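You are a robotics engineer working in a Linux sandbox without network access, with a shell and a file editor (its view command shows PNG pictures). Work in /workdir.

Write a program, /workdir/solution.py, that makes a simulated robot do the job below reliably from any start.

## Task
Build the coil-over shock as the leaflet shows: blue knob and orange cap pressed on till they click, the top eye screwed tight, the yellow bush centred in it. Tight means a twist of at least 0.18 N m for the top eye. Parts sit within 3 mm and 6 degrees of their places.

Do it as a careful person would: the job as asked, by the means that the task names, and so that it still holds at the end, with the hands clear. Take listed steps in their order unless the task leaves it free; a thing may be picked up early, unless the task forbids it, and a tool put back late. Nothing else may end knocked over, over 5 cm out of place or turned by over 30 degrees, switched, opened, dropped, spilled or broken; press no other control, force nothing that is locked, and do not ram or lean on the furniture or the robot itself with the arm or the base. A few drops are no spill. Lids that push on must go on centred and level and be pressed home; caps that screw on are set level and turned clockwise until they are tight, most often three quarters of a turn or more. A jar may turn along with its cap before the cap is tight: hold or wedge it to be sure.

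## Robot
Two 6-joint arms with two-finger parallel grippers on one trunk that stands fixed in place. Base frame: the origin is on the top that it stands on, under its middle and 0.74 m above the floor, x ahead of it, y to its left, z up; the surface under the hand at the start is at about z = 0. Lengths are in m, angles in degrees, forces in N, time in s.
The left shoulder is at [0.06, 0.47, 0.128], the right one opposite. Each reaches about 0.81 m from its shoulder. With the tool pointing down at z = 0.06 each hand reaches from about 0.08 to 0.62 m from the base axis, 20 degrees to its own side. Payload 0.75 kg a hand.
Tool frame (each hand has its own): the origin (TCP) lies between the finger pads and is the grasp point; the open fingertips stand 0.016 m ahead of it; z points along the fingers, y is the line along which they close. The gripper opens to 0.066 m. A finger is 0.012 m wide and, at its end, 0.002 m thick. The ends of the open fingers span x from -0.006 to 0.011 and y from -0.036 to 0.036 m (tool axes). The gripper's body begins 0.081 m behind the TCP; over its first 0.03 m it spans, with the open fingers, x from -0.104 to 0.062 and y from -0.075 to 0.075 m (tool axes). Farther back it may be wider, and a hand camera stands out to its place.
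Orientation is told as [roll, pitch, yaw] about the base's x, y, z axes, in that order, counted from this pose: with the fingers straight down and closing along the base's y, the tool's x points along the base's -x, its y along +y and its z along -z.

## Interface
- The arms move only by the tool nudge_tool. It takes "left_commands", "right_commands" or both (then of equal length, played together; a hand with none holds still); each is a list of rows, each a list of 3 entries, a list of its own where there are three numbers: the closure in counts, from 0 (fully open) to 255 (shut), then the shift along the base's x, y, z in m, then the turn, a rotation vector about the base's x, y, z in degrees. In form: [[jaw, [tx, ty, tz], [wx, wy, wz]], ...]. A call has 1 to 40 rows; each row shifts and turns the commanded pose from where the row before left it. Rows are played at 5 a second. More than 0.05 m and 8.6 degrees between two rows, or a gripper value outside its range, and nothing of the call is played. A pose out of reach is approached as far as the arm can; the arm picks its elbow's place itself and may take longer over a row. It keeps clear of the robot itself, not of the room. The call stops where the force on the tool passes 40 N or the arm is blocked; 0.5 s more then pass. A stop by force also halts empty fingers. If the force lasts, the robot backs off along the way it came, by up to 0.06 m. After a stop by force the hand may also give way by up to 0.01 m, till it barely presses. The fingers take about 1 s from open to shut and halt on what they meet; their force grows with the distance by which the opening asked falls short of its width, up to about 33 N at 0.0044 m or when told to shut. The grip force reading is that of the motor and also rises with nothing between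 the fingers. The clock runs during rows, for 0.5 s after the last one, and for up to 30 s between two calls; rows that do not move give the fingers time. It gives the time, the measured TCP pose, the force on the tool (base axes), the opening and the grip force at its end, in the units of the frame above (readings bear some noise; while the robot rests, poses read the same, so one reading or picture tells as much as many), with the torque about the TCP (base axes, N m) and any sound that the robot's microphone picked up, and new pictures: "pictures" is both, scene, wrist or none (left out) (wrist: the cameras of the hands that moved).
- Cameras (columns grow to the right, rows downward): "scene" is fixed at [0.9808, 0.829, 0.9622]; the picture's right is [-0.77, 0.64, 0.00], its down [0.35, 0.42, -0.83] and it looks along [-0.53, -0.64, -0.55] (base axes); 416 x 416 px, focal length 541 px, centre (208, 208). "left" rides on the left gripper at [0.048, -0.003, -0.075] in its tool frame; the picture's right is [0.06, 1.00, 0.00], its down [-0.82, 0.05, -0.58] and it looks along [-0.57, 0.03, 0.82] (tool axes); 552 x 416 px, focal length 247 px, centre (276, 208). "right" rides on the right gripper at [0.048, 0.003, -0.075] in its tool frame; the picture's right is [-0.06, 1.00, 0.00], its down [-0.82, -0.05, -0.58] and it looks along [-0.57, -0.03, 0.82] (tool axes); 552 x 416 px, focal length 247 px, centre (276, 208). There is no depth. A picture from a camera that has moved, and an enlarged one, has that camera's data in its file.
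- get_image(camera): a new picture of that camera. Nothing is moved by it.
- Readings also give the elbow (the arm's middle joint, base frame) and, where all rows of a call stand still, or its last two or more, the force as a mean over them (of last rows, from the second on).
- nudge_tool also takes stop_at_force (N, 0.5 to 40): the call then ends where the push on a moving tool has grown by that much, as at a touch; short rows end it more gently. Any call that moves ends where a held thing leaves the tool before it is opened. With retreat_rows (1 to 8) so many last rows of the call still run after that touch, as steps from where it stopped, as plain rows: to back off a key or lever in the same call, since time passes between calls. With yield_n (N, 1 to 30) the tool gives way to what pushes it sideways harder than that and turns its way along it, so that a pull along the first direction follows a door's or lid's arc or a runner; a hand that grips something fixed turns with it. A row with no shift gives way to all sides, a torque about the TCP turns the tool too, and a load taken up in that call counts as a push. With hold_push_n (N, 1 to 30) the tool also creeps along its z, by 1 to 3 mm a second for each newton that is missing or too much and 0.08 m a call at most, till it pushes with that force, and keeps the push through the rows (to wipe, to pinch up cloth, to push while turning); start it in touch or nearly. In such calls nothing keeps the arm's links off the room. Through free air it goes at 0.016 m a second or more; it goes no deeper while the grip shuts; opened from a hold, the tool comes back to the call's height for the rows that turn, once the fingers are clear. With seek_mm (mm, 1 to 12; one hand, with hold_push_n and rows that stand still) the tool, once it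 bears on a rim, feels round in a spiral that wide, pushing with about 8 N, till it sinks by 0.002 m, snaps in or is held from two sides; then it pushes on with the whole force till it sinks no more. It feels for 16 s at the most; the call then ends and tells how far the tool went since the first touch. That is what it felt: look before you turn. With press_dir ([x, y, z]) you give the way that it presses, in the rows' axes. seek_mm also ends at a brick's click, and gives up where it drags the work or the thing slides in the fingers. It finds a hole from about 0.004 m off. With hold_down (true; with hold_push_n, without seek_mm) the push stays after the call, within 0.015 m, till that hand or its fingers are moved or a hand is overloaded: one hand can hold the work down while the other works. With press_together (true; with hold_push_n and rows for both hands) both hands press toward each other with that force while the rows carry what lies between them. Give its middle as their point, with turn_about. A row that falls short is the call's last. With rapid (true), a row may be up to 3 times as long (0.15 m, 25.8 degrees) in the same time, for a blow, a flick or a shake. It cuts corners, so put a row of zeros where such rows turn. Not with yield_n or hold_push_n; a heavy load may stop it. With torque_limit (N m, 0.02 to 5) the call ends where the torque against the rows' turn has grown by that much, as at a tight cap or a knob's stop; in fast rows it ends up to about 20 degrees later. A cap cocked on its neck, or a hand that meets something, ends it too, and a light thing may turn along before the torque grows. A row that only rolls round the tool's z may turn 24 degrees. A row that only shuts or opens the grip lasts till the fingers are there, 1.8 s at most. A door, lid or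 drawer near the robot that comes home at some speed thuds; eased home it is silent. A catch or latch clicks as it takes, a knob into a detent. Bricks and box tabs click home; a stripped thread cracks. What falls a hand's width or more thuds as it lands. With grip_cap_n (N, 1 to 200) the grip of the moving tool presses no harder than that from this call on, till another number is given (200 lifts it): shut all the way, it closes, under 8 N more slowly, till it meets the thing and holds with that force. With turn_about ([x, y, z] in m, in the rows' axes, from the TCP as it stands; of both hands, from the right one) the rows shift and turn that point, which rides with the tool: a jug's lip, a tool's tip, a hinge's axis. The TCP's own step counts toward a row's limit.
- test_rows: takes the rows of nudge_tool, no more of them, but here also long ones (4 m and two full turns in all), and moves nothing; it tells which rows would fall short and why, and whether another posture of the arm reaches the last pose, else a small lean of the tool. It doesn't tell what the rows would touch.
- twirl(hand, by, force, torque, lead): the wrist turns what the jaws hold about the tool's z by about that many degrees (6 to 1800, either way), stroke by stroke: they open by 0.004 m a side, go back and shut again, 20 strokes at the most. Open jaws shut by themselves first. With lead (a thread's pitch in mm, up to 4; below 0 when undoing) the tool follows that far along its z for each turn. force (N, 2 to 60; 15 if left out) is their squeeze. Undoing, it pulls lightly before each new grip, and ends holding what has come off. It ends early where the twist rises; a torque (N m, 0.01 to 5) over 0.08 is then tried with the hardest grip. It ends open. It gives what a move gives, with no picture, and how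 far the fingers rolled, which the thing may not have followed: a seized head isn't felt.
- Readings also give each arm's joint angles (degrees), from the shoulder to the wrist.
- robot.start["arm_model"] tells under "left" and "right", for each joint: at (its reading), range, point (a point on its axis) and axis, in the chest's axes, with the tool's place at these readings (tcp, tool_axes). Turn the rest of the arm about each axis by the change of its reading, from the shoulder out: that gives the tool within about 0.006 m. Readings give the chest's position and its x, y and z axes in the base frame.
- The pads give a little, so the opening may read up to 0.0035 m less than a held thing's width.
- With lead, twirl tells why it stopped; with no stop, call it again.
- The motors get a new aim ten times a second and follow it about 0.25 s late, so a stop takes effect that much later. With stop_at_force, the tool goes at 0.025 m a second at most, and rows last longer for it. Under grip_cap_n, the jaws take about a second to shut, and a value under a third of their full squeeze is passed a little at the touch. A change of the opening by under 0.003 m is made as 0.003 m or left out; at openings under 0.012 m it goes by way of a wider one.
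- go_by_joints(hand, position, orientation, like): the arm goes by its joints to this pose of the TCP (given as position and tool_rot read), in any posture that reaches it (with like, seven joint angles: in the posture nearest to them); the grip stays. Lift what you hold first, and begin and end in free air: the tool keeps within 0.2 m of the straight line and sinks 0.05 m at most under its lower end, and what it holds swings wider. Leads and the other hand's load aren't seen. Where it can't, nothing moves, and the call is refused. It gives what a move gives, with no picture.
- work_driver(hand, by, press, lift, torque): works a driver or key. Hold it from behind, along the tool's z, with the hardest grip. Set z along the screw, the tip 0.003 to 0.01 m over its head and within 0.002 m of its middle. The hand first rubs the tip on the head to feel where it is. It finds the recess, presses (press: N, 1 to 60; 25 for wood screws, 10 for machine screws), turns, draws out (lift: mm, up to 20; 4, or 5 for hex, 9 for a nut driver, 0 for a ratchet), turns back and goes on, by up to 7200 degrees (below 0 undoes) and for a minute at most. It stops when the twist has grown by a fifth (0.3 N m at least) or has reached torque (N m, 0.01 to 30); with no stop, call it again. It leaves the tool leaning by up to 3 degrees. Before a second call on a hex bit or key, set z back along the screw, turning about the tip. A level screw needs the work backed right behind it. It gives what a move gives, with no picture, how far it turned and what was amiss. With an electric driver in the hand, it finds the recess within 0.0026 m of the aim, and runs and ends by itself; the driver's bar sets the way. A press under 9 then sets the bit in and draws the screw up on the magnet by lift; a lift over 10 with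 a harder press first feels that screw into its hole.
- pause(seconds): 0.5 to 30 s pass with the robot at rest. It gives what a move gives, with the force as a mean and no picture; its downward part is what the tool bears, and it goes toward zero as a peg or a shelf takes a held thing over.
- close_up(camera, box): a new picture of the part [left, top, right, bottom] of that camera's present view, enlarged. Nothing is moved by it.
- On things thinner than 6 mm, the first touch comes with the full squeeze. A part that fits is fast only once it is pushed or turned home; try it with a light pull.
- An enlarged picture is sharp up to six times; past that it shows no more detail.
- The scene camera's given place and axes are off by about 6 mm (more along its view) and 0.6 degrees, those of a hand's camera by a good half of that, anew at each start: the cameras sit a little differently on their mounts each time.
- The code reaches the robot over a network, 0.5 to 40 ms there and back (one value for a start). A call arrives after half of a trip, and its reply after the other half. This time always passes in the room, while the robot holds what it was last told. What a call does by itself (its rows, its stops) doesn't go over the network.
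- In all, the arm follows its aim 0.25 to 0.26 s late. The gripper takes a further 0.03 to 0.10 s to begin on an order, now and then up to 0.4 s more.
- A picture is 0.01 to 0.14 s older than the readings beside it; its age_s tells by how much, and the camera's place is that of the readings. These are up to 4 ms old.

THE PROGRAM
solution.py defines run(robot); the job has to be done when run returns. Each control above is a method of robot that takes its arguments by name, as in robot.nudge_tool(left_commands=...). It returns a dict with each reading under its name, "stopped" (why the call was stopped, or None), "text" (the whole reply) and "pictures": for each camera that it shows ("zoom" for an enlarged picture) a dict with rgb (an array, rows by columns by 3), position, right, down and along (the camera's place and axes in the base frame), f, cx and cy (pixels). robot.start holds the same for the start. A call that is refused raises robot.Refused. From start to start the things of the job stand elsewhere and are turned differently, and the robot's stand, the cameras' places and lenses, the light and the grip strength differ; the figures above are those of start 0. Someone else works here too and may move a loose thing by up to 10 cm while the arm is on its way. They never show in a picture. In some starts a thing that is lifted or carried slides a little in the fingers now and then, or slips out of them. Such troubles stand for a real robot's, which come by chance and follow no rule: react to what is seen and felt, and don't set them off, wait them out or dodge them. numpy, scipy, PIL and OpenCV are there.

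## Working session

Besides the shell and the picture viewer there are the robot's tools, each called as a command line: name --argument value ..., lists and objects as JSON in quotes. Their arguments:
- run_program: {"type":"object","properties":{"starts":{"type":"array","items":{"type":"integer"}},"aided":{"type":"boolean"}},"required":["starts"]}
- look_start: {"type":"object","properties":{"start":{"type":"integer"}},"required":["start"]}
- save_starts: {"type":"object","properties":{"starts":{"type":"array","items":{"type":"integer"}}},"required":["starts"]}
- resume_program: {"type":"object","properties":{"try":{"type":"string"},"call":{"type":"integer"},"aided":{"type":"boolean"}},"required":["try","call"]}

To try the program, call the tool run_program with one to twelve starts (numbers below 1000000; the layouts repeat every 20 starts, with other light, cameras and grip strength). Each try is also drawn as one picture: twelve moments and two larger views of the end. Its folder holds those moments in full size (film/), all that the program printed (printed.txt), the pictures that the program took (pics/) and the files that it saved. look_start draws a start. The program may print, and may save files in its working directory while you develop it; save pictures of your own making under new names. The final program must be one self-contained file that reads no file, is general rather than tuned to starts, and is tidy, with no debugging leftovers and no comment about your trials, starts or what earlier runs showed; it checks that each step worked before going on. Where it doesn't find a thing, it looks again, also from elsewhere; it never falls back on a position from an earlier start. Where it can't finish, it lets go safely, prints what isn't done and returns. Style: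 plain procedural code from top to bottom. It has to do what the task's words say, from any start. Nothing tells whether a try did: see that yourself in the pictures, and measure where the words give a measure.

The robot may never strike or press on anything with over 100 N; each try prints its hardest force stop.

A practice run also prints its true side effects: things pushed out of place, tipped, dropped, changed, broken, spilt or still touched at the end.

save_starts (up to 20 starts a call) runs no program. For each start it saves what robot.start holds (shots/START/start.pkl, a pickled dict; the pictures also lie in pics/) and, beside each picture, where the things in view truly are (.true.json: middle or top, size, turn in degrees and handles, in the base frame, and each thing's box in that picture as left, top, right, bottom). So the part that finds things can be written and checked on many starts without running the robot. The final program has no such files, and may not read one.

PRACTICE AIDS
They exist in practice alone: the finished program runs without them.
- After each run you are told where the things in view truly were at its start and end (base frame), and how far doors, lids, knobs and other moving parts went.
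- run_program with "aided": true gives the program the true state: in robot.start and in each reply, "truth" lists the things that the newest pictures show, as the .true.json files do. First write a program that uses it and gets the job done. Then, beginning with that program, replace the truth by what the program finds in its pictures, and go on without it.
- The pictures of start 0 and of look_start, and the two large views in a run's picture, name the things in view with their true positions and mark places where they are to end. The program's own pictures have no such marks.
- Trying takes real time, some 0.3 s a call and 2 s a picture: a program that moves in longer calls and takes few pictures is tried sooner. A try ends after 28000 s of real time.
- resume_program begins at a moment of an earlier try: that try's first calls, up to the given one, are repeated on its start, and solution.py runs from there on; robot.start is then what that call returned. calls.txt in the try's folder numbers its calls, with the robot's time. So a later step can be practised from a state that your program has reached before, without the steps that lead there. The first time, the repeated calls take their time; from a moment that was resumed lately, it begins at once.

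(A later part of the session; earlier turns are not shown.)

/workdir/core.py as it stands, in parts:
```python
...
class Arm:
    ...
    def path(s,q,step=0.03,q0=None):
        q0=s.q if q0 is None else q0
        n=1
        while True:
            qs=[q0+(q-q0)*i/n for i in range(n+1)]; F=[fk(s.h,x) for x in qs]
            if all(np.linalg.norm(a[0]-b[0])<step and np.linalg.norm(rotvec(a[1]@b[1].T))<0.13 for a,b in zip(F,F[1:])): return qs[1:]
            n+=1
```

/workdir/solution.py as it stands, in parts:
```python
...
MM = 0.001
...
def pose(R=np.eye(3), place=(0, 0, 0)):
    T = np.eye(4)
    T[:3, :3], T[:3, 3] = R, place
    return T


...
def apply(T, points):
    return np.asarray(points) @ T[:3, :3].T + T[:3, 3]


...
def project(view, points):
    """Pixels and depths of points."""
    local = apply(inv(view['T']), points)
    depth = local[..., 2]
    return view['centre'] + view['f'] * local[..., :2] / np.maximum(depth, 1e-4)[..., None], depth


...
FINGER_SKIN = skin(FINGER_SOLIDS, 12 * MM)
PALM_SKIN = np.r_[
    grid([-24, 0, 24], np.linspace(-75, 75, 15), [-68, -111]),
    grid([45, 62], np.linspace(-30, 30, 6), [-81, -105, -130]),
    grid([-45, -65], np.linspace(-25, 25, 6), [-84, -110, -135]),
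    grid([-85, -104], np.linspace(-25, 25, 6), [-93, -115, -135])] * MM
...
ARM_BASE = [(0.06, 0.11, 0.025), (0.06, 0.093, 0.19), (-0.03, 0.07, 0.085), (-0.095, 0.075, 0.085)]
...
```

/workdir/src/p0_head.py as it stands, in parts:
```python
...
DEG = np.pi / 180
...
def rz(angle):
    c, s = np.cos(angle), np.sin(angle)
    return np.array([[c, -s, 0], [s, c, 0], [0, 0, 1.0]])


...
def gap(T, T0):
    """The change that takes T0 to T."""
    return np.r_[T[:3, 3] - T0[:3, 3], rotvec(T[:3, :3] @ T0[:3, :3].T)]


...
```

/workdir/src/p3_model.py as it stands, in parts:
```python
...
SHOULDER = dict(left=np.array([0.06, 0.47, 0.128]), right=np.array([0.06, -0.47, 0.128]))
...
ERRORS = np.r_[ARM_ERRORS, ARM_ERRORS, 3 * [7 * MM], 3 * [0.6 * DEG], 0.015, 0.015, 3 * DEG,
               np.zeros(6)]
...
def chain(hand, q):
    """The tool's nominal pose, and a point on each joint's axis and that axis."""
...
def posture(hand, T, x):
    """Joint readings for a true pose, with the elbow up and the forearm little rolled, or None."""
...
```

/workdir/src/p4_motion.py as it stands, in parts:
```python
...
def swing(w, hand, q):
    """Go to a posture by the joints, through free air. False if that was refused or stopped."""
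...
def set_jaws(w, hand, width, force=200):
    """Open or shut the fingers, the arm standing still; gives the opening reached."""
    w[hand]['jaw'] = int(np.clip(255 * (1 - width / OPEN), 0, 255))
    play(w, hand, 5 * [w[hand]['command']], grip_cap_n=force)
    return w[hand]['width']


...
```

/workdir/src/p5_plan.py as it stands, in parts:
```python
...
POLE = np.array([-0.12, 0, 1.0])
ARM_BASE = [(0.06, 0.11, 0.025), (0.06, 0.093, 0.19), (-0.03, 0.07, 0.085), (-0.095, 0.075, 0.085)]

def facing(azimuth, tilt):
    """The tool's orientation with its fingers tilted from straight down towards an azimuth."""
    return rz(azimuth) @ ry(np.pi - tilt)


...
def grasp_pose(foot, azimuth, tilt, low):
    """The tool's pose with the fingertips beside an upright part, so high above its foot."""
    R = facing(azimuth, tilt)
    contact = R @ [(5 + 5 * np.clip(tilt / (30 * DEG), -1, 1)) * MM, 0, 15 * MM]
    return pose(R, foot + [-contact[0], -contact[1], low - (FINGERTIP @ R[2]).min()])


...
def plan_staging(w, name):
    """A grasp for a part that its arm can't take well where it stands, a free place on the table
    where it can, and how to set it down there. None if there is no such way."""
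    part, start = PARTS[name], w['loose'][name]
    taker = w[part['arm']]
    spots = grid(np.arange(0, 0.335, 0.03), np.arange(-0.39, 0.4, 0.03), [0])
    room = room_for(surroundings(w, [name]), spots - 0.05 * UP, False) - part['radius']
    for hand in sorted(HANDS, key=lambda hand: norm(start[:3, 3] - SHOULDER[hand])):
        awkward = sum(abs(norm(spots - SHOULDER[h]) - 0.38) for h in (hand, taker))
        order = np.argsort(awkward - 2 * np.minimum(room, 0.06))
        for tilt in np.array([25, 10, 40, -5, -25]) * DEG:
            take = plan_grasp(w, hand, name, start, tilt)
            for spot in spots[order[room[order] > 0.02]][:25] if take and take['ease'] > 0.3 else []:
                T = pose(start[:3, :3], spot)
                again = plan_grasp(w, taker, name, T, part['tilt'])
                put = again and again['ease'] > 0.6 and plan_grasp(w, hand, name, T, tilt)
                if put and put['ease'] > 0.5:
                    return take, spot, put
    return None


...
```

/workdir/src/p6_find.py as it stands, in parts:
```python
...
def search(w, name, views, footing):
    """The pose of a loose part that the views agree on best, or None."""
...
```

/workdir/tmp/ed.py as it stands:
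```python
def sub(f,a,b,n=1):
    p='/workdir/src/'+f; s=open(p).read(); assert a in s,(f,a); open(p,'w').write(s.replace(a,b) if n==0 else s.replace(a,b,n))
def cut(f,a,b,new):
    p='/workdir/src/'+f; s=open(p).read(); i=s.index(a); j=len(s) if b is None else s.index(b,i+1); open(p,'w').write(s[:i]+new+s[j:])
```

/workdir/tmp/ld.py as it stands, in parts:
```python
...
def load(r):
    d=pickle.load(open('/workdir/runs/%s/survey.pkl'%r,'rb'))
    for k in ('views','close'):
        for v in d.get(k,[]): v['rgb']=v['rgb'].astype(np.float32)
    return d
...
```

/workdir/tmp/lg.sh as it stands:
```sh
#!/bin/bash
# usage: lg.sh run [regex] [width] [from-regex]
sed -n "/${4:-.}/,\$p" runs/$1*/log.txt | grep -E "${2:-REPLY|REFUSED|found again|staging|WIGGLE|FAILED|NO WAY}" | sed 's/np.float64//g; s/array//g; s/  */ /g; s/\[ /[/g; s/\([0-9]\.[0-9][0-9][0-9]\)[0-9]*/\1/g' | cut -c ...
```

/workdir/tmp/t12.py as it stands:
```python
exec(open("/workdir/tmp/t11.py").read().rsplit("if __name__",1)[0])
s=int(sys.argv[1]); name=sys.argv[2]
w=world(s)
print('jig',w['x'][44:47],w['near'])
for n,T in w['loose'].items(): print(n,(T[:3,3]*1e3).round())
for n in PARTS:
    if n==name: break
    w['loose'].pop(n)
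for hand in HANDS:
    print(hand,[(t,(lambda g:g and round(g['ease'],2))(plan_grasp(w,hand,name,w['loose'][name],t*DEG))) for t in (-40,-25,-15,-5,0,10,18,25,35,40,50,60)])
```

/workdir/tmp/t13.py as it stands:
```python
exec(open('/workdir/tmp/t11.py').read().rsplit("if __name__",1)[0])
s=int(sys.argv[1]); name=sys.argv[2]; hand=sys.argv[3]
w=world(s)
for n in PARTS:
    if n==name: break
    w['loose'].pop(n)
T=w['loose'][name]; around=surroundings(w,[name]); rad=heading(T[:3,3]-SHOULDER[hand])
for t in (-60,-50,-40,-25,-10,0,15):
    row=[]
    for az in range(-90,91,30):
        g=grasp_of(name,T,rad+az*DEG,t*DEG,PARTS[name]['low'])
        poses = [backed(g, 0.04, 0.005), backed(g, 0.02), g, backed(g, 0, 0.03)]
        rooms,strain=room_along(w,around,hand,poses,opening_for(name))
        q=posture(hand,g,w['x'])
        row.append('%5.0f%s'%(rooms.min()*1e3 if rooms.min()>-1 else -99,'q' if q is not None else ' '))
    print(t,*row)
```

```bash
cd /workdir && grep -h "robot's body" runs/*/log.txt | cut -c1-330 | sort | uniq | head -20; python3 - <<'E'
import sys; sys.path.insert(0,'/workdir')
import numpy as np, cv2, json
im=cv2.imread('shots/16/pics/000_scene.png'); j=json.load(open('shots/16/pics/000_scene.json')); print(j)
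E
```

```text
  59.9 c35 REPLY nudge_tool None left hand out of reach, approached as far as the arm can: row 19 (row 19: the arm would meet the robot's body; short by 0.005 m and 0.0 degrees)
 148.6 c117 [-155.32    6.2   135.07   21.25   68.13 -162.39] [-0.09  0.33  0.02] left hand would fall short: row 7 (row 7: the arm would meet the robot's body; short by 0.013 m and 2.0 degrees; no clear posture reaches the last pose from here; it does with the tool turned by [10.0, 10.0, 5.0] degrees about the base axes)
 148.6 c117 [-155.32    6.2   135.07   21.25   83.13 -162.39] [-0.05  0.34  0.05] left hand would fall short: row 7 (row 7: the arm would meet the robot's body; short by 0.013 m and 5.0 degrees; no clear posture reaches the last pose from here; it does with the tool turned by [8.0, 10.0, 8.0] degrees about the base axes)
 422.4 c369 REPLY nudge_tool left hand out of reach, approached as far as the arm can: row 1 (row 1: the arm would meet the robot's body; short by 0.009 m and 0.0 degrees)
 423.1 c370 REPLY nudge_tool left hand out of reach, approached as far as the arm can: row 1 (row 1: the arm would meet the robot's body; short by 0.019 m and 2.0 degrees)
 423.8 c371 REPLY nudge_tool left hand out of reach, approached as far as the arm can: row 1 (row 1: the arm would meet the robot's body; short by 0.012 m and 1.0 degrees)
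 424.6 c372 REPLY nudge_tool left hand out of reach, approached as far as the arm can: row 1 (row 1: the arm would meet the robot's body; short by 0.012 m and 1.0 degrees)
 425.3 c373 REPLY nudge_tool left hand out of reach, approached as far as the arm can: row 1 (row 1: the arm would meet the robot's body; short by 0.012 m and 1.0 degrees)
 426.0 c374 REPLY nudge_tool left hand out of reach, approached as far as the arm can: row 1 (row 1: the arm would meet the robot's body; short by 0.011 m and 1.0 degrees)
 426.7 c375 REPLY nudge_tool left hand out of reach, approached as far as the arm can: row 1 (row 1: the arm would meet the robot's body; short by 0.013 m and 1.0 degrees)
 427.4 c376 REPLY nudge_tool left hand out of reach, approached as far as the arm can: row 1 (row 1: the arm would meet the robot's body; short by 0.013 m and 1.0 degrees)
 428.2 c377 REPLY nudge_tool left hand out of reach, approached as far as the arm can: row 1 (row 1: the arm would meet the robot's body; short by 0.013 m and 1.0 degrees)
 450.8 c396 REPLY nudge_tool left hand out of reach, approached as far as the arm can: row 1 (row 1: the arm would meet the robot's body; short by 0.006 m and 0.0 degrees)
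 451.5 c397 REPLY nudge_tool left hand out of reach, approached as far as the arm can: row 1 (row 1: the arm would meet the robot's body; short by 0.018 m and 2.0 degrees)
 452.2 c398 REPLY nudge_tool left hand out of reach, approached as far as the arm can: row 1 (row 1: the arm would meet the robot's body; short by 0.012 m and 1.0 degrees)
 452.9 c399 REPLY nudge_tool left hand out of reach, approached as far as the arm can: row 1 (row 1: the arm would meet the robot's body; short by 0.011 m and 1.0 degrees)
 453.7 c400 REPLY nudge_tool left hand out of reach, approached as far as the arm can: row 1 (row 1: the arm would meet the robot's body; short by 0.011 m and 1.0 degrees)
 454.4 c401 REPLY nudge_tool left hand out of reach, approached as far as the arm can: row 1 (row 1: the arm would meet the robot's body; short by 0.01 m and 1.0 degrees)
 455.1 c402 REPLY nudge_tool left hand out of reach, approached as far as the arm can: row 1 (row 1: the arm would meet the robot's body; short by 0.012 m and 1.0 degrees)
 455.8 c403 REPLY nudge_tool left hand out of reach, approached as far as the arm can: row 1 (row 1: the arm would meet the robot's body; short by 0.011 m and 1.0 degrees)
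{'position': [0.7291, 0.691, 0.6878], 'right': [-0.7986, 0.6019, 0.0], 'down': [0.3004, 0.3986, -0.8666], 'along': [-0.5215, -0.692, -0.4991], 'f': 441.5, 'cx': 208.0, 'cy': 208.0, 'age_s': 0.038}
```

look_start --start 16

```text
time_s: 0.0
left_position: [0.3006, 0.4702, 0.3326]
left_tool_rot: [-0.1, 0.3, -0.1]
left_ft_force: [-0.9, -0.1, -0.3]
left_ft_torque: [0.01, -0.01, 0.01]
left_width: 0.0661
left_gripper_force: 0.1
left_joint angles: [-0.1, -18.9, 0.0, 89.2, 0.1, 110.1, -0.2]
left_elbow: [0.019, 0.4699, 0.431]
right_position: [0.2958, -0.2959, 0.3358]
right_tool_rot: [-0.3, 0.4, 0.1]
right_ft_force: [-0.1, 0.3, 0.1]
right_ft_torque: [-0.07, 0.04, 0.0]
right_width: 0.0661
right_gripper_force: 0.0
right_joint angles: [36.4, -8.9, 0.0, 79.0, 0.0, 110.4, 36.3]
right_elbow: [0.0701, -0.4631, 0.4339]
chest position: [-0.0, 0.0001, 0.1279]
chest axes: [[1.0, 0.0, 0.0], [0.0, 1.0, 0.0], [0.0, 0.0, 1.0]]
pictures: runs/032_start16/pics/000_scene.png, runs/032_start16/pics/000_right.png, runs/032_start16/pics/000_left.png
```

```bash
cd /workdir && cat > tmp/t14.py <<'E'
import sys; sys.path.insert(0,'/workdir')
from solution import *
import json
ims=[]
for s in (16,0,11):
    im=cv2.imread(f'/workdir/shots/{s}/pics/000_scene.png'); j=json.load(open(f'/workdir/shots/{s}/pics/000_scene.json'))
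    v=dict(T=pose(np.c_[j['right'],j['down'],j['along']],j['position']),f=j['f'],centre=np.array([j['cx'],j['cy']])-.5)
    c=project(v,np.array([0.06,-0.44,0.06]))[0].astype(int); S=5; o=c-[60,55]
    big=cv2.resize(im[o[1]:o[1]+110,o[0]:o[0]+120],None,fx=S,fy=S,interpolation=cv2.INTER_CUBIC)
    big=(255*(big/255.)**0.55).astype(np.uint8)
    for x,r,top in ARM_BASE[:2]:
        P=np.array([[x+r*np.cos(a),-0.47+r*np.sin(a),top] for a in np.arange(0,6.3,.1)])
        for p in (project(v,P)[0]-o+.5)*S: cv2.circle(big,tuple(p.astype(int).tolist()),1,(0,0,255),-1)
    ims.append(big)
cv2.imwrite('/workdir/tmp/o.png',np.hstack(ims))
E
python3 tmp/t14.py
```

```text
(no output)
```

View /workdir/tmp/o.png

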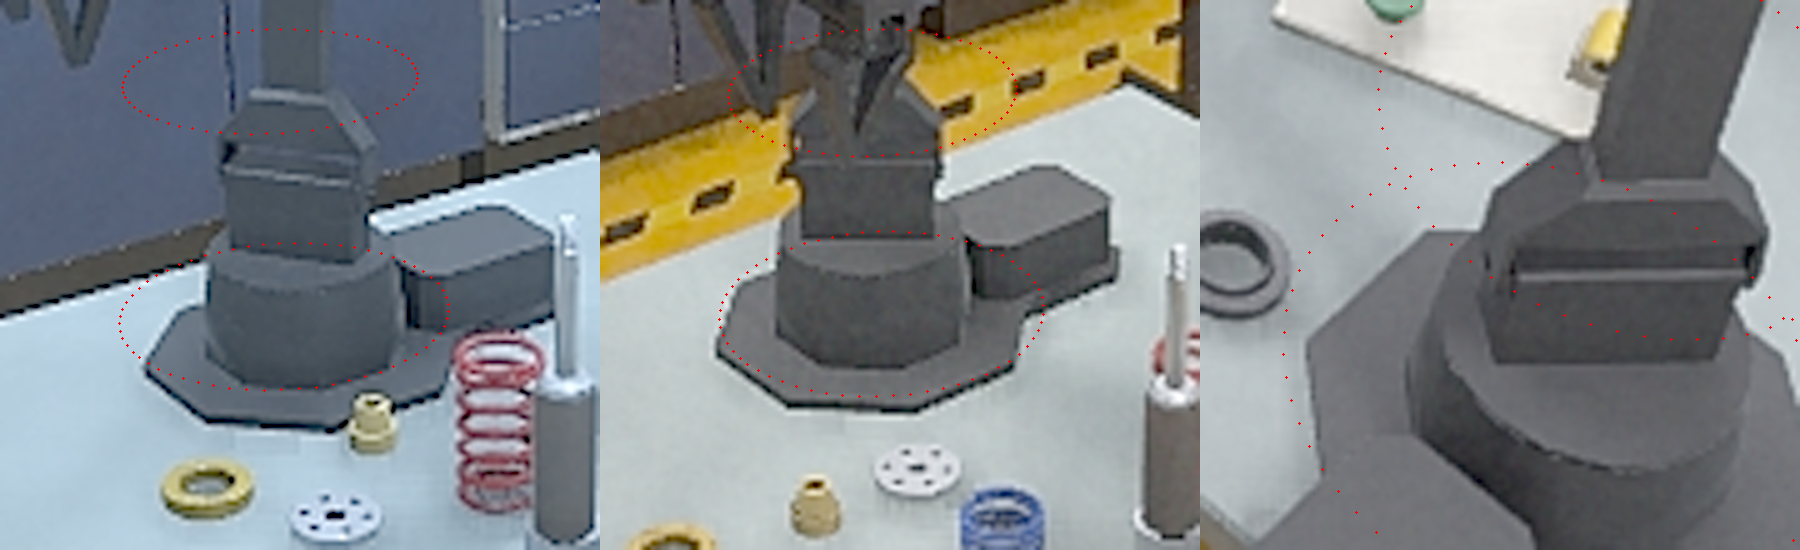

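```bash
cd /workdir && ls runs/030_start0/*.pkl | head -3; cat > exp.py <<'E'
import re, pickle
x0=np.zeros(len(ERRORS)); hand='right'; arm=w[hand]; head=80*DEG
def spot(r,z): return SHOULDER[hand]*[1,1,0]+rz(head)@[r,0,z]
T=pose(facing(head,-10*DEG),spot(0.22,0.2))
swing(w,hand,posture(hand,T,x0))
T0=chain(hand,arm['command'])[0]
out=[]
for width in (0.04,0.055):
  set_jaws(w,hand,width)
  for z in (0.0,0.022):
    for tilt in (-40,-25,-10,0,15,25):
      for az in (0,30,60,90,150,180):
        A=grasp_pose(spot(0.24,z),head+az*DEG,tilt*DEG,0.005); B=grasp_pose(spot(0.08,z),head+az*DEG,tilt*DEG,0.005)
        a=gap(A,T0); b=gap(B,A)/32
        rows=[[arm['jaw'],a[:3].tolist(),(a[3:]/DEG).tolist()]]+32*[[arm['jaw'],b[:3].tolist(),[0,0,0]]]
        try: t=w['robot'].test_rows(right_commands=rows)['text']
        except Exception as e: t='EXC '+str(e)
        out.append((width,z,tilt,az,t))
pickle.dump(out,open('/workdir/tmp/base.pkl','wb'))
E
echo "$(ls $PWD/runs/030_start0/state_knob*.pkl) /workdir/exp.py" > resume.txt; cat resume.txt
```

```text
runs/030_start0/state_bush_609.pkl
runs/030_start0/state_cap_260.pkl
runs/030_start0/state_cone_347.pkl
/workdir/runs/030_start0/state_knob_30.pkl /workdir/exp.py
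```

resume_program --try "030_start0" --call 4

```text
start 0: the program ran to its end; ended at 15 s after 147 calls; force stops 0; side effects: none; picture: runs/033_start0/film.png
truly, at the start (base frame, m): preload ring middle [0.315, -0.33, 0.006], turned 99.0 degrees; thrust seat middle [0.014, 0.165, 0.027], turned 87.0 degrees; helper spring middle [0.149, -0.219, 0.014], turned 95.0 degrees; spring coupler middle [0.198, 0.22, 0.009], turned 73.0 degrees; travel packer middle [0.09, 0.16, 0.025], turned 87.0 degrees; bump cone middle [0.222, -0.31, 0.015], turned 108.0 degrees; main spring middle [0.016, -0.194, 0.051], turned 52.0 degrees; top perch middle [0.148, -0.304, 0.007], turned 74.0 degrees; eye bush middle [0.084, 0.261, 0.032], turned 87.0 degrees; body cap middle [0.258, 0.045, 0.006], turned 125.0 degrees; top eye middle [0.004, 0.265, 0.046], turned 87.0 degrees; adjuster knob middle [0.317, -0.226, 0.008], turned 107.0 degrees
truly, at the end (base frame, m): preload ring middle [0.315, -0.33, 0.006], turned 99.0 degrees; thrust seat middle [0.014, 0.165, 0.027], turned 87.0 degrees; helper spring middle [0.149, -0.219, 0.014], turned 95.0 degrees; spring coupler middle [0.198, 0.22, 0.009], turned 73.0 degrees; travel packer middle [0.09, 0.16, 0.025], turned 87.0 degrees; bump cone middle [0.222, -0.31, 0.015], turned 108.0 degrees; main spring middle [0.016, -0.194, 0.051], turned 52.0 degrees; top perch middle [0.148, -0.304, 0.007], turned 74.0 degrees; eye bush middle [0.084, 0.261, 0.032], turned 87.0 degrees; body cap middle [0.258, 0.045, 0.006], turned 125.0 degrees; top eye middle [0.004, 0.265, 0.046], turned 87.0 degrees; adjuster knob middle [0.317, -0.226, 0.008], turned 107.0 degrees; leaflet middle [-0.16, 0.029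, 0.133], turned 91.0 degrees
```

```bash
cd /workdir && python3 - <<'E'
import pickle,re
o=pickle.load(open('tmp/base.pkl','rb'))
print(o[0][4][:500]); print(o[20][4][:500])
last=None
for wd,z,t,az,txt in o:
    m=re.search(r"row (\d+): ([^;]*);",txt)
    s='  ---' if not m else '%4d%s'%(240-5*(int(m.group(1))-1),'b' if 'body' in m.group(2) else 'r')
    if az==0: print('\n',wd,z,'%4d'%t,end=' ')
    print(s,end=' ')
E
```

```text
right hand would fall short: row 30, 31, 32, 33 (row 30: the arm would meet the robot's body; short by 0.007 m and 0.0 degrees; no clear posture reaches the last pose from here)
right hand would fall short: row 19, 20, 21, 22, 23, 24, 25, 26, 27, 28, 29, 30, 31, 32, 33 (row 19: the arm would meet the robot's body; short by 0.006 m and 0.0 degrees; no clear posture reaches the last pose from here)

 0.04 0.0  -40   95b  115b  130b  175b  240b  240b 
 0.04 0.0  -25  105b  120b  140b  175b  235b  240b 
 0.04 0.0  -10  115b  135b  145b  175b  165b  235r 
 0.04 0.0    0  125b  145b  150b  150b  150b  240r 
 0.04 0.0   15  175b  165b  175b  150b  135b  240r 
 0.04 0.0   25  190b  180b  185b  170b  125b  240r 
 0.04 0.022  -40  110b  120b  130b  165b  240b  240b 
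 0.04 0.022  -25  110b  120b  140b  150b  230b  240b 
 0.04 0.022  -10  110b  130b  145b  150b  155b  235r 
 0.04 0.022    0  125b  145b  150b  150b  145b  240r 
 0.04 0.022   15  140b  155b  150b  145b  135b  240r 
 0.04 0.022   25  175b  165b  160b  145b  125b  240r 
 0.055 0.0  -40   95b  115b  135b  175b  240b  240b 
 0.055 0.0  -25  105b  125b  145b  175b  235b  240b 
 0.055 0.0  -10  115b  140b  155b  175b  165b  235r 
 0.055 0.0    0  125b  150b  160b  155b  155b  240r 
 0.055 0.0   15  175b  165b  175b  155b  140b  240r 
 0.055 0.0   25  190b  180b  185b  170b  130b  240r 
 0.055 0.022  -40  110b  125b  135b  165b  240b  240b 
 0.055 0.022  -25  110b  125b  145b  155b  230b  240b 
 0.055 0.022  -10  110b  135b  150b  155b  160b  235r 
 0.055 0.022    0  120b  145b  155b  155b  150b  240r 
 0.055 0.022   15  140b  160b  160b  155b  135b  240r 
 0.055 0.022   25  175b  170b  165b  155b  130b  240r 
```

```bash
cd /workdir && cat > tmp/t15.py <<'E'
import sys; sys.path.insert(0,'/workdir')
from solution import *
import pickle,re
o=pickle.load(open('/workdir/tmp/base.pkl','rb'))
hand='right'; head=80*DEG; x0=np.zeros(len(ERRORS))
def spot(r,z): return SHOULDER[hand]*[1,1,0]+rz(head)@[r,0,z]
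D=[]
for wd,z,t,az,txt in o:
    m=re.search(r"row (\d+): ([^;]*);",txt); lim=240-5*(int(m.group(1))-1)
    if az>90 or 'body' not in m.group(2): continue
    finger=FINGER_SKIN+[0,wd/2,0]; P=np.r_[finger,finger*[1,-1,1],PALM_SKIN]
    T=grasp_pose(spot(lim*MM+.0025,z),head+az*DEG,t*DEG,0.005); q=posture(hand,T,x0)
    Q=apply(T,P)-SHOULDER[hand]*[1,1,0]
    D.append((wd,z,t,az,lim,Q,q))
for wd,z,t,az,lim,Q,q in D:
    if wd<.05: continue
    r=np.hypot(Q[:,0],Q[:,1]); 
    cur=min(np.maximum(np.hypot(Q[:,0]-(x-.06),Q[:,1])-R,Q[:,2]-top).min() for x,R,top in ARM_BASE)
    bands=[r[(Q[:,2]>=a)&(Q[:,2]<b)].min()*1e3 if ((Q[:,2]>=a)&(Q[:,2]<b)).any() else 0 for a,b in ((-1,.02),(.02,.04),(.04,.06),(.06,.08),(.08,.1),(.1,.13),(.13,.2))]
    print(z,t,az,lim,'cur %.0f'%(cur*1e3),np.round(bands).astype(int),None if q is None else (q/DEG).round().astype(int)[1:])
E
python3 tmp/t15.py
```

```text
0.0 -40 0 95 cur -13 [ 92  97 112 118 119 112 127] [  3 145   0  72   0]
0.0 -40 30 115 cur -12 [ 97 101 114 119 120 119 135] [  5 142  -9  72  -8]
0.0 -40 60 135 cur -2 [108 108 109 103 105 122 133] [  3 144 -20  70 -17]
0.0 -40 90 175 cur 15 [142 136 125 116 108 120 150] [  2 147 -35  63 -27]
0.0 -25 0 105 cur -9 [101 104 109 110 109  93 103] [ -9 150   0  64   0]
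0.0 -25 30 125 cur -4 [106 108 111 110 109 101 111] [ -7 148  -8  63 -12]
0.0 -25 60 145 cur 5 [117 114 112  99  98 114 118] [ -8 149 -17  60 -26]
0.0 -25 90 175 cur 10 [145 136 130 116 103 116 107] [ -9 150 -28  54 -43]
0.0 -10 0 115 cur -16 [113 112 112 104 102  77  81] [-22 156   0  55   0]
0.0 -10 30 140 cur -1 [121 119 117 107 104  92  96] [-17 153  -5  53 -20]
0.0 -10 60 155 cur 2 [125 119 113  97  95 113 101] [-16 152 -10  51 -42]
0.0 -10 90 175 cur 10 [145 137 130 116 103 106 103] [-16 152 -13  47 -68]
0.0 0 0 125 cur -22 [122 118 115 100 100  71  71] [-29 160   0  48   0]
0.0 0 30 150 cur -5 [131 125 119 102 102  88  88] [-23 156   0  46 -29]
0.0 0 60 160 cur -2 [130 122 113  94  91 113  91] [-21 155   0  46 -58]
0.0 0 90 155 cur -10 [125 118 111  97  83 134  83] [-22 156   0  46 -88]
0.0 15 0 175 cur -5 [171 163 144 132 100  94  88] [-28 161   0  32   0]
0.0 15 30 165 cur -16 [146 135 111 100  86  82  77] [-29 162  16  37 -53]
0.0 15 60 175 cur -5 [145 134 106 101  94  88 101] [-21 156  22  43 -91]
0.0 15 90 155 cur -10 [125 117 103 100  83  96  83] [ -20  155   19   50 -120]
0.0 25 0 190 cur -9 [187 169 146 104  94  84 169] [-31 166   0  20   0]
0.0 25 30 180 cur -15 [161 140 113  93  85  78 136] [-28 164  37  33 -80]
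0.0 25 60 185 cur -2 [155 136 110  98 110  91 112] [ -17  157   37   45 -113]
0.0 25 90 170 cur 5 [140 131 117 109  98 107 100] [ -12  152   28   55 -135]
0.022 -40 0 110 cur 6 [  0 107 112 121 132 134 127] [  1 141   0  79   0]
0.022 -40 30 125 cur 6 [  0 107 111 119 127 129 129] [  2 140  -9  78  -9]
0.022 -40 60 135 cur 3 [  0 108 108 108 103 105 122] [ -1 143 -19  75 -19]
0.022 -40 90 165 cur 6 [  0 132 127 117 107  99 112] [ -5 147 -32  69 -30]
0.022 -25 0 110 cur 5 [  0 106 109 114 116 114  98] [-13 148   0  70   0]
0.022 -25 30 125 cur 5 [  0 106 108 111 111 109 101] [-12 146  -8  69 -13]
0.022 -25 60 145 cur 5 [  0 117 114 112  99  98 114] [-12 147 -16  66 -28]
0.022 -25 90 155 cur -9 [  0 125 117 110  96  84  89] [-17 152 -25  61 -45]
0.022 -10 0 110 cur -21 [  0 108 107 107  99  97  72] [-27 155   0  62   0]
0.022 -10 30 135 cur -6 [  0 116 114 113 102 100  87] [-22 152  -5  60 -21]
0.022 -10 60 150 cur -3 [  0 120 114 111  92  90  96] [-22 151  -9  58 -43]
0.022 -10 90 155 cur -10 [  0 125 117 112  96  83  83] [-25 153 -12  55 -68]
0.022 0 0 120 cur -27 [  0 117 114 110  95  66  66] [-35 159   0  56   0]
0.022 0 30 145 cur -10 [  0 126 120 115  98  83  83] [-28 155   0  54 -29]
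0.022 0 60 155 cur -7 [  0 125 117 108  89  86  86] [-26 153   0  53 -58]
0.022 0 90 155 cur -10 [  0 125 118 111  97  83  83] [-27 154   0  53 -88]
0.022 15 0 140 cur -36 [  0 137 128 120  98  65  53] [-45 164   0  46   0]
0.022 15 30 160 cur -21 [  0 141 130 119  95  81  72] [-35 160  14  45 -50]
0.022 15 60 160 cur -20 [  0 130 119 108  86  79  73] [-29 156  19  51 -89]
0.022 15 90 155 cur -10 [  0 125 118 113 100  83  83] [ -24  153   17   57 -117]
0.022 25 0 175 cur -24 [  0 172 160 131  89  79  69] [-42 165   0  32   0]
0.022 25 30 170 cur -24 [  0 151 137 103  83  76  69] [-37 163  30  42 -73]
0.022 25 60 165 cur -21 [  0 135 123  90  78  90  72] [ -27  158   32   53 -110]
0.022 25 90 155 cur -10 [  0 125 119 102  96  83  86] [ -19  152   25   62 -133]
```

```bash
cd /workdir && rm -f resume.txt && python3 - <<'E'
exec(open('tmp/ed.py').read())
sub('p5_plan.py',"ARM_BASE = [(0.06, 0.11, 0.025), (0.06, 0.093, 0.19), (-0.03, 0.07, 0.085), (-0.095, 0.075, 0.085)]",
"ARM_BASE = [(0.06, 0.106, 0.05), (0.06, 0.093, 0.088), (0.06, 0.078, 0.19),\n            (-0.03, 0.07, 0.085), (-0.095, 0.075, 0.085)]")
E
python3 build.py; sed -i 's/for t in (-60,-50,-40,-25,-10,0,15)/for t in (-25,-15,-10,-5,0,5)/; s/range(-90,91,30)/range(-33,34,11)/' tmp/t13.py; python3 tmp/t13.py 16 cone right;  python3 tmp/t12.py 11 bush | tail -1;  python3 tmp/t12.py 15 bush | tail -1
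```

```text
1967 lines; long: 
-25   -10q   -15q   -11q    -7q   -23q   -21q   -22q
-15   -10q    -5q     3q    -4q   -16q   -15q   -15q
-10    -8q    -0q     8q    -2q   -10q    -7q    -8q
-5    -9q    -5q    -0q     1q    -3q    -5q    -9q
0   -13q   -13q    -8q    -6q    -8q   -13q   -13q
5   -23q   -25q   -21q   -19q   -21q   -25q   -23q
right [(-40, np.float64(0.98)), (-25, np.float64(0.98)), (-15, np.float64(0.99)), (-5, np.float64(0.99)), (0, np.float64(0.97)), (10, np.float64(0.97)), (18, np.float64(0.32)), (25, None), (35, None), (40, None), (50, None), (60, None)]
right [(-40, np.float64(0.98)), (-25, np.float64(0.97)), (-15, np.float64(0.99)), (-5, np.float64(0.98)), (0, np.float64(0.97)), (10, None), (18, None), (25, None), (35, None), (40, None), (50, None), (60, None)]
```

```bash
cd /workdir && python3 - <<'E'
exec(open('tmp/ed.py').read())
sub('p5_plan.py',"np.array([25, 10, 40, -5, -25]) * DEG","np.array([25, 10, 40, -2, -10, -18, -30]) * DEG")
E
python3 build.py; time (OMP_NUM_THREADS=1 python3 tmp/t11.py 0 10 > tmp/a.txt & OMP_NUM_THREADS=1 python3 tmp/t11.py 10 20 > tmp/b.txt; wait); cat tmp/a.txt tmp/b.txt
```

```text
1967 lines; long: 
0 kno:Sr25 rin:7 sea:3 hel:7 cou:7 cap:9 pac:6 con:7 spr:10 per:7 eye:7 bus:7[15,97,79,-51,21](other1)
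1 kno:8 rin:7 sea:3 hel:9 cou:Sr-2 cap:7 pac:6 con:7 spr:9 per:10 eye:7 bus:7[19,56,-25,97,86]
2 kno:Sl-10 rin:Sl25 sea:3 hel:5 cou:7 cap:10 pac:6 con:6 spr:9 per:7 eye:7 bus:7[17,65,38,78,-124]
3 kno:7 rin:6 sea:3 hel:2 cou:7 cap:10 pac:6 con:3 spr:9 per:7 eye:7 bus:8[18,63,-27,66,101]
4 kno:Sr25 rin:7 sea:3 hel:6 cou:7 cap:9 pac:6 con:7 spr:10 per:7 eye:7 bus:8[15,97,79,-51,21](other1)
5 kno:7 rin:7 sea:3 hel:7 cou:Sr-2 cap:7 pac:6 con:7 spr:9 per:10 eye:7 bus:7[19,56,-25,96,85]
6 kno:7 rin:7 sea:3 hel:7 cou:7 cap:9 pac:6 con:7 spr:8 per:10 eye:7 bus:7[13,99,78,-52,22](other1)
7 kno:Sl25 rin:7 sea:3 hel:6 cou:7 cap:10 pac:5 con:6 spr:9 per:8 eye:7 bus:7[-6,117,75,-28,17]
8 kno:Sl25 rin:Sl25 sea:3 hel:10 cou:7 cap:10 pac:6 con:7 spr:9 per:10 eye:7 bus:7[13,68,-26,74,98]
9 kno:Sr25 rin:7 sea:3 hel:9 cou:9 cap:9 pac:6 con:7 spr:10 per:8 eye:7 bus:7[19,58,25,87,-90]
10 kno:Sr25 rin:7 sea:3 hel:7 cou:7 cap:8 pac:6 con:7 spr:7 per:10 eye:7 bus:7[13,99,78,-52,22](other1)
11 kno:Sl25 rin:7 sea:3 hel:10 cou:7 cap:10 pac:4 con:7 spr:10 per:9 eye:8 bus:Sr10[19,55,-26,106,83]
12 kno:Sl25 rin:7 sea:3 hel:6 cou:Sr-10 cap:7 pac:6 con:7 spr:10 per:10 eye:7 bus:8[16,60,-25,95,87]
13 kno:Sl25 rin:7 sea:3 hel:7 cou:1 cap:9 pac:6 con:7 spr:10 per:8 eye:7 bus:7[15,69,37,75,-122](other1)
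14 kno:Sr25 rin:9 sea:3 hel:7 cou:7 cap:9 pac:6 con:Sr-10 spr:9 per:7 eye:7 bus:7[12,101,79,-56,23]
15 kno:7 rin:7 sea:3 hel:7 cou:4 cap:10 pac:4 con:7 spr:9 per:10 eye:8 bus:Sr-2[19,56,-25,97,87]
16 kno:7 rin:7 sea:3 hel:9 cou:9 cap:9 pac:6 con:Sr-10 spr:9 per:8 eye:7 bus:7[12,101,78,-53,24](other1)
17 kno:7 rin:7 sea:3 hel:7 cou:7 cap:10 pac:6 con:7 spr:7 per:7 eye:7 bus:7[13,99,78,-52,22](other1)
18 kno:Sl25 rin:7 sea:3 hel:7 cou:Sr-2 cap:10 pac:5 con:7 spr:9 per:7 eye:7 bus:7[13,68,-26,74,98]
19 kno:Sl25 rin:7 sea:3 hel:Sl10 cou:7 cap:8 pac:4 con:7 spr:9 per:10 eye:7 bus:7[16,60,-25,96,88]
real	2m25.606s
user	4m26.368s
sys	0m0.097s
```

run_program --starts '[27,28,29,31,35,36]'

```text
start 27: the program ran to its end; ended at 647 s after 543 calls; force stops 0; side effects: none; picture: runs/034_start27/film.png
truly, at the start (base frame, m): preload ring middle [0.024, 0.302, 0.006], turned -63.0 degrees; thrust seat middle [0.227, -0.191, 0.027], turned -91.0 degrees; helper spring middle [0.147, 0.172, 0.014], turned -70.0 degrees; spring coupler middle [0.054, -0.278, 0.009], turned -78.0 degrees; travel packer middle [0.151, -0.189, 0.025], turned -91.0 degrees; bump cone middle [0.265, 0.311, 0.015], turned -122.0 degrees; main spring middle [0.265, 0.203, 0.051], turned -109.0 degrees; top perch middle [0.178, 0.265, 0.007], turned -88.0 degrees; eye bush middle [0.16, -0.29, 0.032], turned -91.0 degrees; body cap middle [0.003, -0.156, 0.006], turned -97.0 degrees; top eye middle [0.24, -0.291, 0.046], turned -91.0 degrees; adjuster knob middle [0.037, 0.102, 0.008], turned -127.0 degrees; leaflet middle [0.465, 0.121, 0.133], turned -84.0 degrees; spring board middle [0.196, -0.24, 0.014], turned -91.0 degrees
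truly, at the end (base frame, m): preload ring middle [0.17, 0.04, 0.088], turned 82.0 degrees; thrust seat middle [0.17, 0.04, 0.099], turned 6.0 degrees; helper spring middle [0.17, 0.039, 0.112], turned 174.0 degrees; spring coupler middle [0.17, 0.04, 0.13], turned 39.0 degrees; travel packer middle [0.17, 0.04, 0.18], turned -83.0 degrees; bump cone middle [0.17, 0.04, 0.197], turned -112.0 degrees; main spring middle [0.17, 0.041, 0.185], turned -130.0 degrees; top perch middle [0.17, 0.04, 0.238], turned -115.0 degrees; eye bush middle [0.161, -0.29, 0.032], turned -91.0 degrees; body cap middle [0.17, 0.04, 0.171], turned -119.0 degrees; top eye middle [0.17, 0.04, 0.272], turned 167.0 degrees; adjuster knob middle [0.17, -0.045, 0.13], turned -119.0 degrees; spring board middle [0.197, -0.241, 0.014], turned -91.0 degrees
Not done: eye

start 28: the program ran to its end; ended at 942 s after 698 calls; force stops 0; side effects: none; picture: runs/034_start28/film.png
truly, at the start (base frame, m): preload ring middle [0.031, 0.326, 0.006], turned -87.0 degrees; thrust seat middle [0.281, -0.161, 0.027], turned -81.0 degrees; helper spring middle [0.041, 0.11, 0.014], turned -114.0 degrees; spring coupler middle [-0.002, -0.273, 0.009], turned -101.0 degrees; travel packer middle [0.206, -0.173, 0.025], turned -81.0 degrees; bump cone middle [0.034, 0.246, 0.015], turned -88.0 degrees; main spring middle [0.361, 0.277, 0.051], turned -68.0 degrees; top perch middle [0.187, 0.21, 0.007], turned -77.0 degrees; eye bush middle [0.233, -0.27, 0.032], turned -81.0 degrees; body cap middle [-0.002, -0.179, 0.006], turned -115.0 degrees; top eye middle [0.312, -0.257, 0.046], turned -81.0 degrees; adjuster knob middle [0.128, 0.137, 0.008], turned -123.0 degrees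; leaflet middle [0.481, -0.004, 0.133], turned -86.0 degrees; spring board middle [0.259, -0.215, 0.014], turned -81.0 degrees
truly, at the end (base frame, m): preload ring middle [0.17, 0.04, 0.088], turned -161.0 degrees; thrust seat middle [0.17, 0.04, 0.098], turned 145.0 degrees; helper spring middle [0.17, 0.041, 0.112], turned -96.0 degrees; spring coupler middle [0.17, 0.04, 0.13], turned 108.0 degrees; travel packer middle [0.17, 0.04, 0.18], turned -66.0 degrees; bump cone middle [0.17, 0.04, 0.197], turned 151.0 degrees; main spring middle [0.17, 0.04, 0.185], turned -112.0 degrees; top perch middle [0.17, 0.04, 0.237], turned -89.0 degrees; eye bush middle [0.17, 0.04, 0.274], turned -108.0 degrees; body cap middle [0.17, 0.04, 0.171], turned -139.0 degrees; top eye middle [0.17, 0.04, 0.267], turned 73.0 degrees; adjuster knob middle [0.17, -0.045, 0.13], turned -150.0 degrees; spring board middle [0.259, -0.216, 0.014], turned -80.0 degrees

start 29: the program ran to its end; ended at 214 s after 201 calls; force stops 0; side effects: co knob is still touched; picture: runs/034_start29/film.png
truly, at the start (base frame, m): preload ring middle [0.263, -0.304, 0.006], turned 95.0 degrees; thrust seat middle [0.099, 0.181, 0.027], turned 110.0 degrees; helper spring middle [0.289, -0.116, 0.014], turned 61.0 degrees; spring coupler middle [0.366, 0.237, 0.009], turned 99.0 degrees; travel packer middle [0.171, 0.207, 0.025], turned 110.0 degrees; bump cone middle [0.204, -0.394, 0.015], turned 85.0 degrees; main spring middle [0.079, -0.195, 0.051], turned 80.0 degrees; top perch middle [0.178, -0.29, 0.007], turned 116.0 degrees; eye bush middle [0.125, 0.297, 0.032], turned 110.0 degrees; body cap middle [0.256, 0.151, 0.006], turned 122.0 degrees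; top eye middle [0.05, 0.269, 0.046], turned 110.0 degrees; adjuster knob middle [0.171, -0.121, 0.008], turned 77.0 degrees; spring board middle [0.11, 0.238, 0.014], turned 110.0 degrees
truly, at the end (base frame, m): preload ring middle [0.263, -0.304, 0.006], turned 95.0 degrees; thrust seat middle [0.099, 0.181, 0.027], turned 110.0 degrees; helper spring middle [0.289, -0.116, 0.014], turned 61.0 degrees; spring coupler middle [0.366, 0.237, 0.009], turned 99.0 degrees; travel packer middle [0.171, 0.207, 0.025], turned 110.0 degrees; bump cone middle [0.204, -0.394, 0.015], turned 85.0 degrees; main spring middle [0.079, -0.195, 0.051], turned 80.0 degrees; top perch middle [0.178, -0.29, 0.007], turned 116.0 degrees; eye bush middle [0.125, 0.297, 0.032], turned 110.0 degrees; body cap middle [0.256, 0.151, 0.006], turned 122.0 degrees; top eye middle [0.05, 0.269, 0.046], turned 110.0 degrees; adjuster knob middle [0.3, -0.467, 0.298], turned -54.0 degrees; spring board middle [0.11, 0.238, 0.014], turned 110.0 degrees
Not done: knob

start 31: the program ran to its end; ended at 1035 s after 791 calls; force stops 0; side effects: none; picture: runs/034_start31/film.png
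truly, at the start (base frame, m): preload ring middle [0.029, 0.271, 0.006], turned -119.0 degrees; thrust seat middle [0.264, -0.255, 0.027], turned -72.0 degrees; helper spring middle [0.18, 0.141, 0.014], turned -81.0 degrees; spring coupler middle [0.022, -0.32, 0.009], turned -85.0 degrees; travel packer middle [0.192, -0.279, 0.025], turned -72.0 degrees; bump cone middle [0.041, 0.192, 0.015], turned -121.0 degrees; main spring middle [0.287, 0.143, 0.051], turned -81.0 degrees; top perch middle [0.272, 0.239, 0.007], turned -69.0 degrees; eye bush middle [0.234, -0.37, 0.032], turned -72.0 degrees; body cap middle [0.018, -0.171, 0.006], turned -107.0 degrees; top eye middle [0.31, -0.345, 0.046], turned -72.0 degrees; adjuster knob middle [0.146, 0.199, 0.008], turned -84.0 degrees; spring board middle [0.251, -0.312, 0.014], turned -72.0 degrees; leaflet middle [0.485, -0.046, 0.133], turned -90.0 degrees
truly, at the end (base frame, m): preload ring middle [0.17, -0.01, 0.088], turned -9.0 degrees; thrust seat middle [0.17, -0.01, 0.098], turned 101.0 degrees; helper spring middle [0.17, -0.01, 0.112], turned -87.0 degrees; spring coupler middle [0.17, -0.01, 0.13], turned 115.0 degrees; bump cone middle [0.17, -0.01, 0.197], turned 124.0 degrees; main spring middle [0.17, -0.009, 0.185], turned -103.0 degrees; top perch middle [0.17, -0.01, 0.237], turned -99.0 degrees; eye bush middle [0.17, -0.01, 0.274], turned -89.0 degrees; body cap middle [0.17, -0.01, 0.171], turned -126.0 degrees; top eye middle [0.17, -0.01, 0.267], turned -89.0 degrees; adjuster knob middle [0.17, -0.095, 0.13], turned -111.0 degrees; spring board middle [0.252, -0.312, 0.014], turned -71.0 degrees

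start 35: the program ran to its end; ended at 298 s after 270 calls; force stops 0; side effects: co ring on the floor; picture: runs/034_start35/film.png
truly, at the start (base frame, m): preload ring middle [0.047, 0.227, 0.006], turned -86.0 degrees; thrust seat middle [0.24, -0.263, 0.027], turned -74.0 degrees; helper spring middle [0.224, 0.101, 0.014], turned -85.0 degrees; spring coupler middle [0.036, -0.323, 0.009], turned -58.0 degrees; travel packer middle [0.167, -0.284, 0.025], turned -74.0 degrees; bump cone middle [0.121, 0.327, 0.015], turned -100.0 degrees; main spring middle [0.228, 0.263, 0.051], turned -92.0 degrees; top perch middle [0.145, 0.225, 0.007], turned -63.0 degrees; eye bush middle [0.205, -0.377, 0.032], turned -74.0 degrees; body cap middle [0.073, -0.186, 0.006], turned -76.0 degrees; top eye middle [0.282, -0.354, 0.046], turned -74.0 degrees; adjuster knob middle [0.125, 0.129, 0.008], turned -124.0 degrees; leaflet middle [0.411, 0.064, 0.133], turned -85.0 degrees; spring board middle [0.225, -0.319, 0.014], turned -74.0 degrees
truly, at the end (base frame, m): thrust seat middle [0.24, -0.263, 0.027], turned -74.0 degrees; helper spring middle [0.224, 0.101, 0.014], turned -85.0 degrees; spring coupler middle [0.036, -0.323, 0.009], turned -58.0 degrees; travel packer middle [0.167, -0.284, 0.025], turned -74.0 degrees; bump cone middle [0.121, 0.327, 0.015], turned -100.0 degrees; main spring middle [0.228, 0.263, 0.051], turned -92.0 degrees; top perch middle [0.145, 0.225, 0.007], turned -63.0 degrees; eye bush middle [0.205, -0.377, 0.032], turned -74.0 degrees; body cap middle [0.073, -0.186, 0.006], turned -76.0 degrees; top eye middle [0.282, -0.354, 0.046], turned -74.0 degrees; adjuster knob middle [0.17, -0.095, 0.13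], turned -118.0 degrees; spring board middle [0.225, -0.319, 0.014], turned -74.0 degrees
Not done: ring

start 36: the program ran to its end; ended at 935 s after 710 calls; force stops 1, the hardest at 40 N; side effects: none; picture: runs/034_start36/film.png
truly, at the start (base frame, m): preload ring middle [0.204, -0.348, 0.006], turned 83.0 degrees; thrust seat middle [0.016, 0.187, 0.027], turned 98.0 degrees; helper spring middle [0.224, -0.179, 0.014], turned 95.0 degrees; spring coupler middle [0.313, 0.197, 0.009], turned 101.0 degrees; travel packer middle [0.091, 0.198, 0.025], turned 98.0 degrees; bump cone middle [0.088, -0.344, 0.015], turned 97.0 degrees; main spring middle [0.061, -0.242, 0.051], turned 104.0 degrees; top perch middle [0.163, -0.267, 0.007], turned 79.0 degrees; eye bush middle [0.067, 0.295, 0.032], turned 98.0 degrees; body cap middle [0.307, 0.107, 0.006], turned 77.0 degrees; top eye middle [-0.013, 0.284, 0.046], turned 98.0 degrees; adjuster knob middle [0.309, -0.174, 0.008], turned 68.0 degrees
truly, at the end (base frame, m): preload ring middle [0.13, -0.09, 0.088], turned -104.0 degrees; thrust seat middle [0.13, -0.09, 0.098], turned -105.0 degrees; helper spring middle [0.13, -0.09, 0.112], turned -30.0 degrees; spring coupler middle [0.13, -0.09, 0.13], turned 65.0 degrees; travel packer middle [0.13, -0.09, 0.18], turned 98.0 degrees; bump cone middle [0.13, -0.09, 0.197], turned 103.0 degrees; main spring middle [0.13, -0.091, 0.185], turned 92.0 degrees; top perch middle [0.13, -0.09, 0.237], turned -122.0 degrees; eye bush middle [0.13, -0.09, 0.274], turned 73.0 degrees; body cap middle [0.13, -0.09, 0.171], turned 52.0 degrees; top eye middle [0.13, -0.09, 0.267], turned -107.0 degrees; adjuster knob middle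 [0.13, -0.005, 0.13], turned 56.0 degrees
```

```bash
cd /workdir; echo ---29; tmp/lg.sh 034_start29 "REPLY|REFUSED|found again|staging|WIGGLE|FAILED|NO WAY|descent|STEP|gripped|observed|lowered|plan" 200 | head -50
```

```text
---29
 22.1 c28 ======== STEP knob
 22.1 c28 staging knob ({'hand': 'right', 'azimuth': (2.224), 'tilt': (0.174), 'low': (0.004), 'ease': (0.656)}, ([0.06, 0.09, 0. ]), {'hand': 'right', 'azimuth': (3.298), 'tilt': (0.174), 'low': (0.0
 70.0 c42 gripped knob 0.023 [-0.12 -0.21 0.04 -0.13 -0.01 0.14]
 71.9 c44 travel right [0.06 0.09 0.05] NO WAY
 83.5 c58 found again knob False
 95.4 c71 found again knob False
 107.3 c84 found again knob False
 119.4 c97 found again knob False
 131.3 c110 found again knob False
 143.1 c123 found again knob False
 155.0 c136 found again knob False
 166.7 c149 found again knob False
 178.6 c162 found again knob False
 190.4 c175 found again knob False
 202.2 c188 found again knob False
 214.1 c201 found again knob False
 214.1 c201 FAILED knob
```

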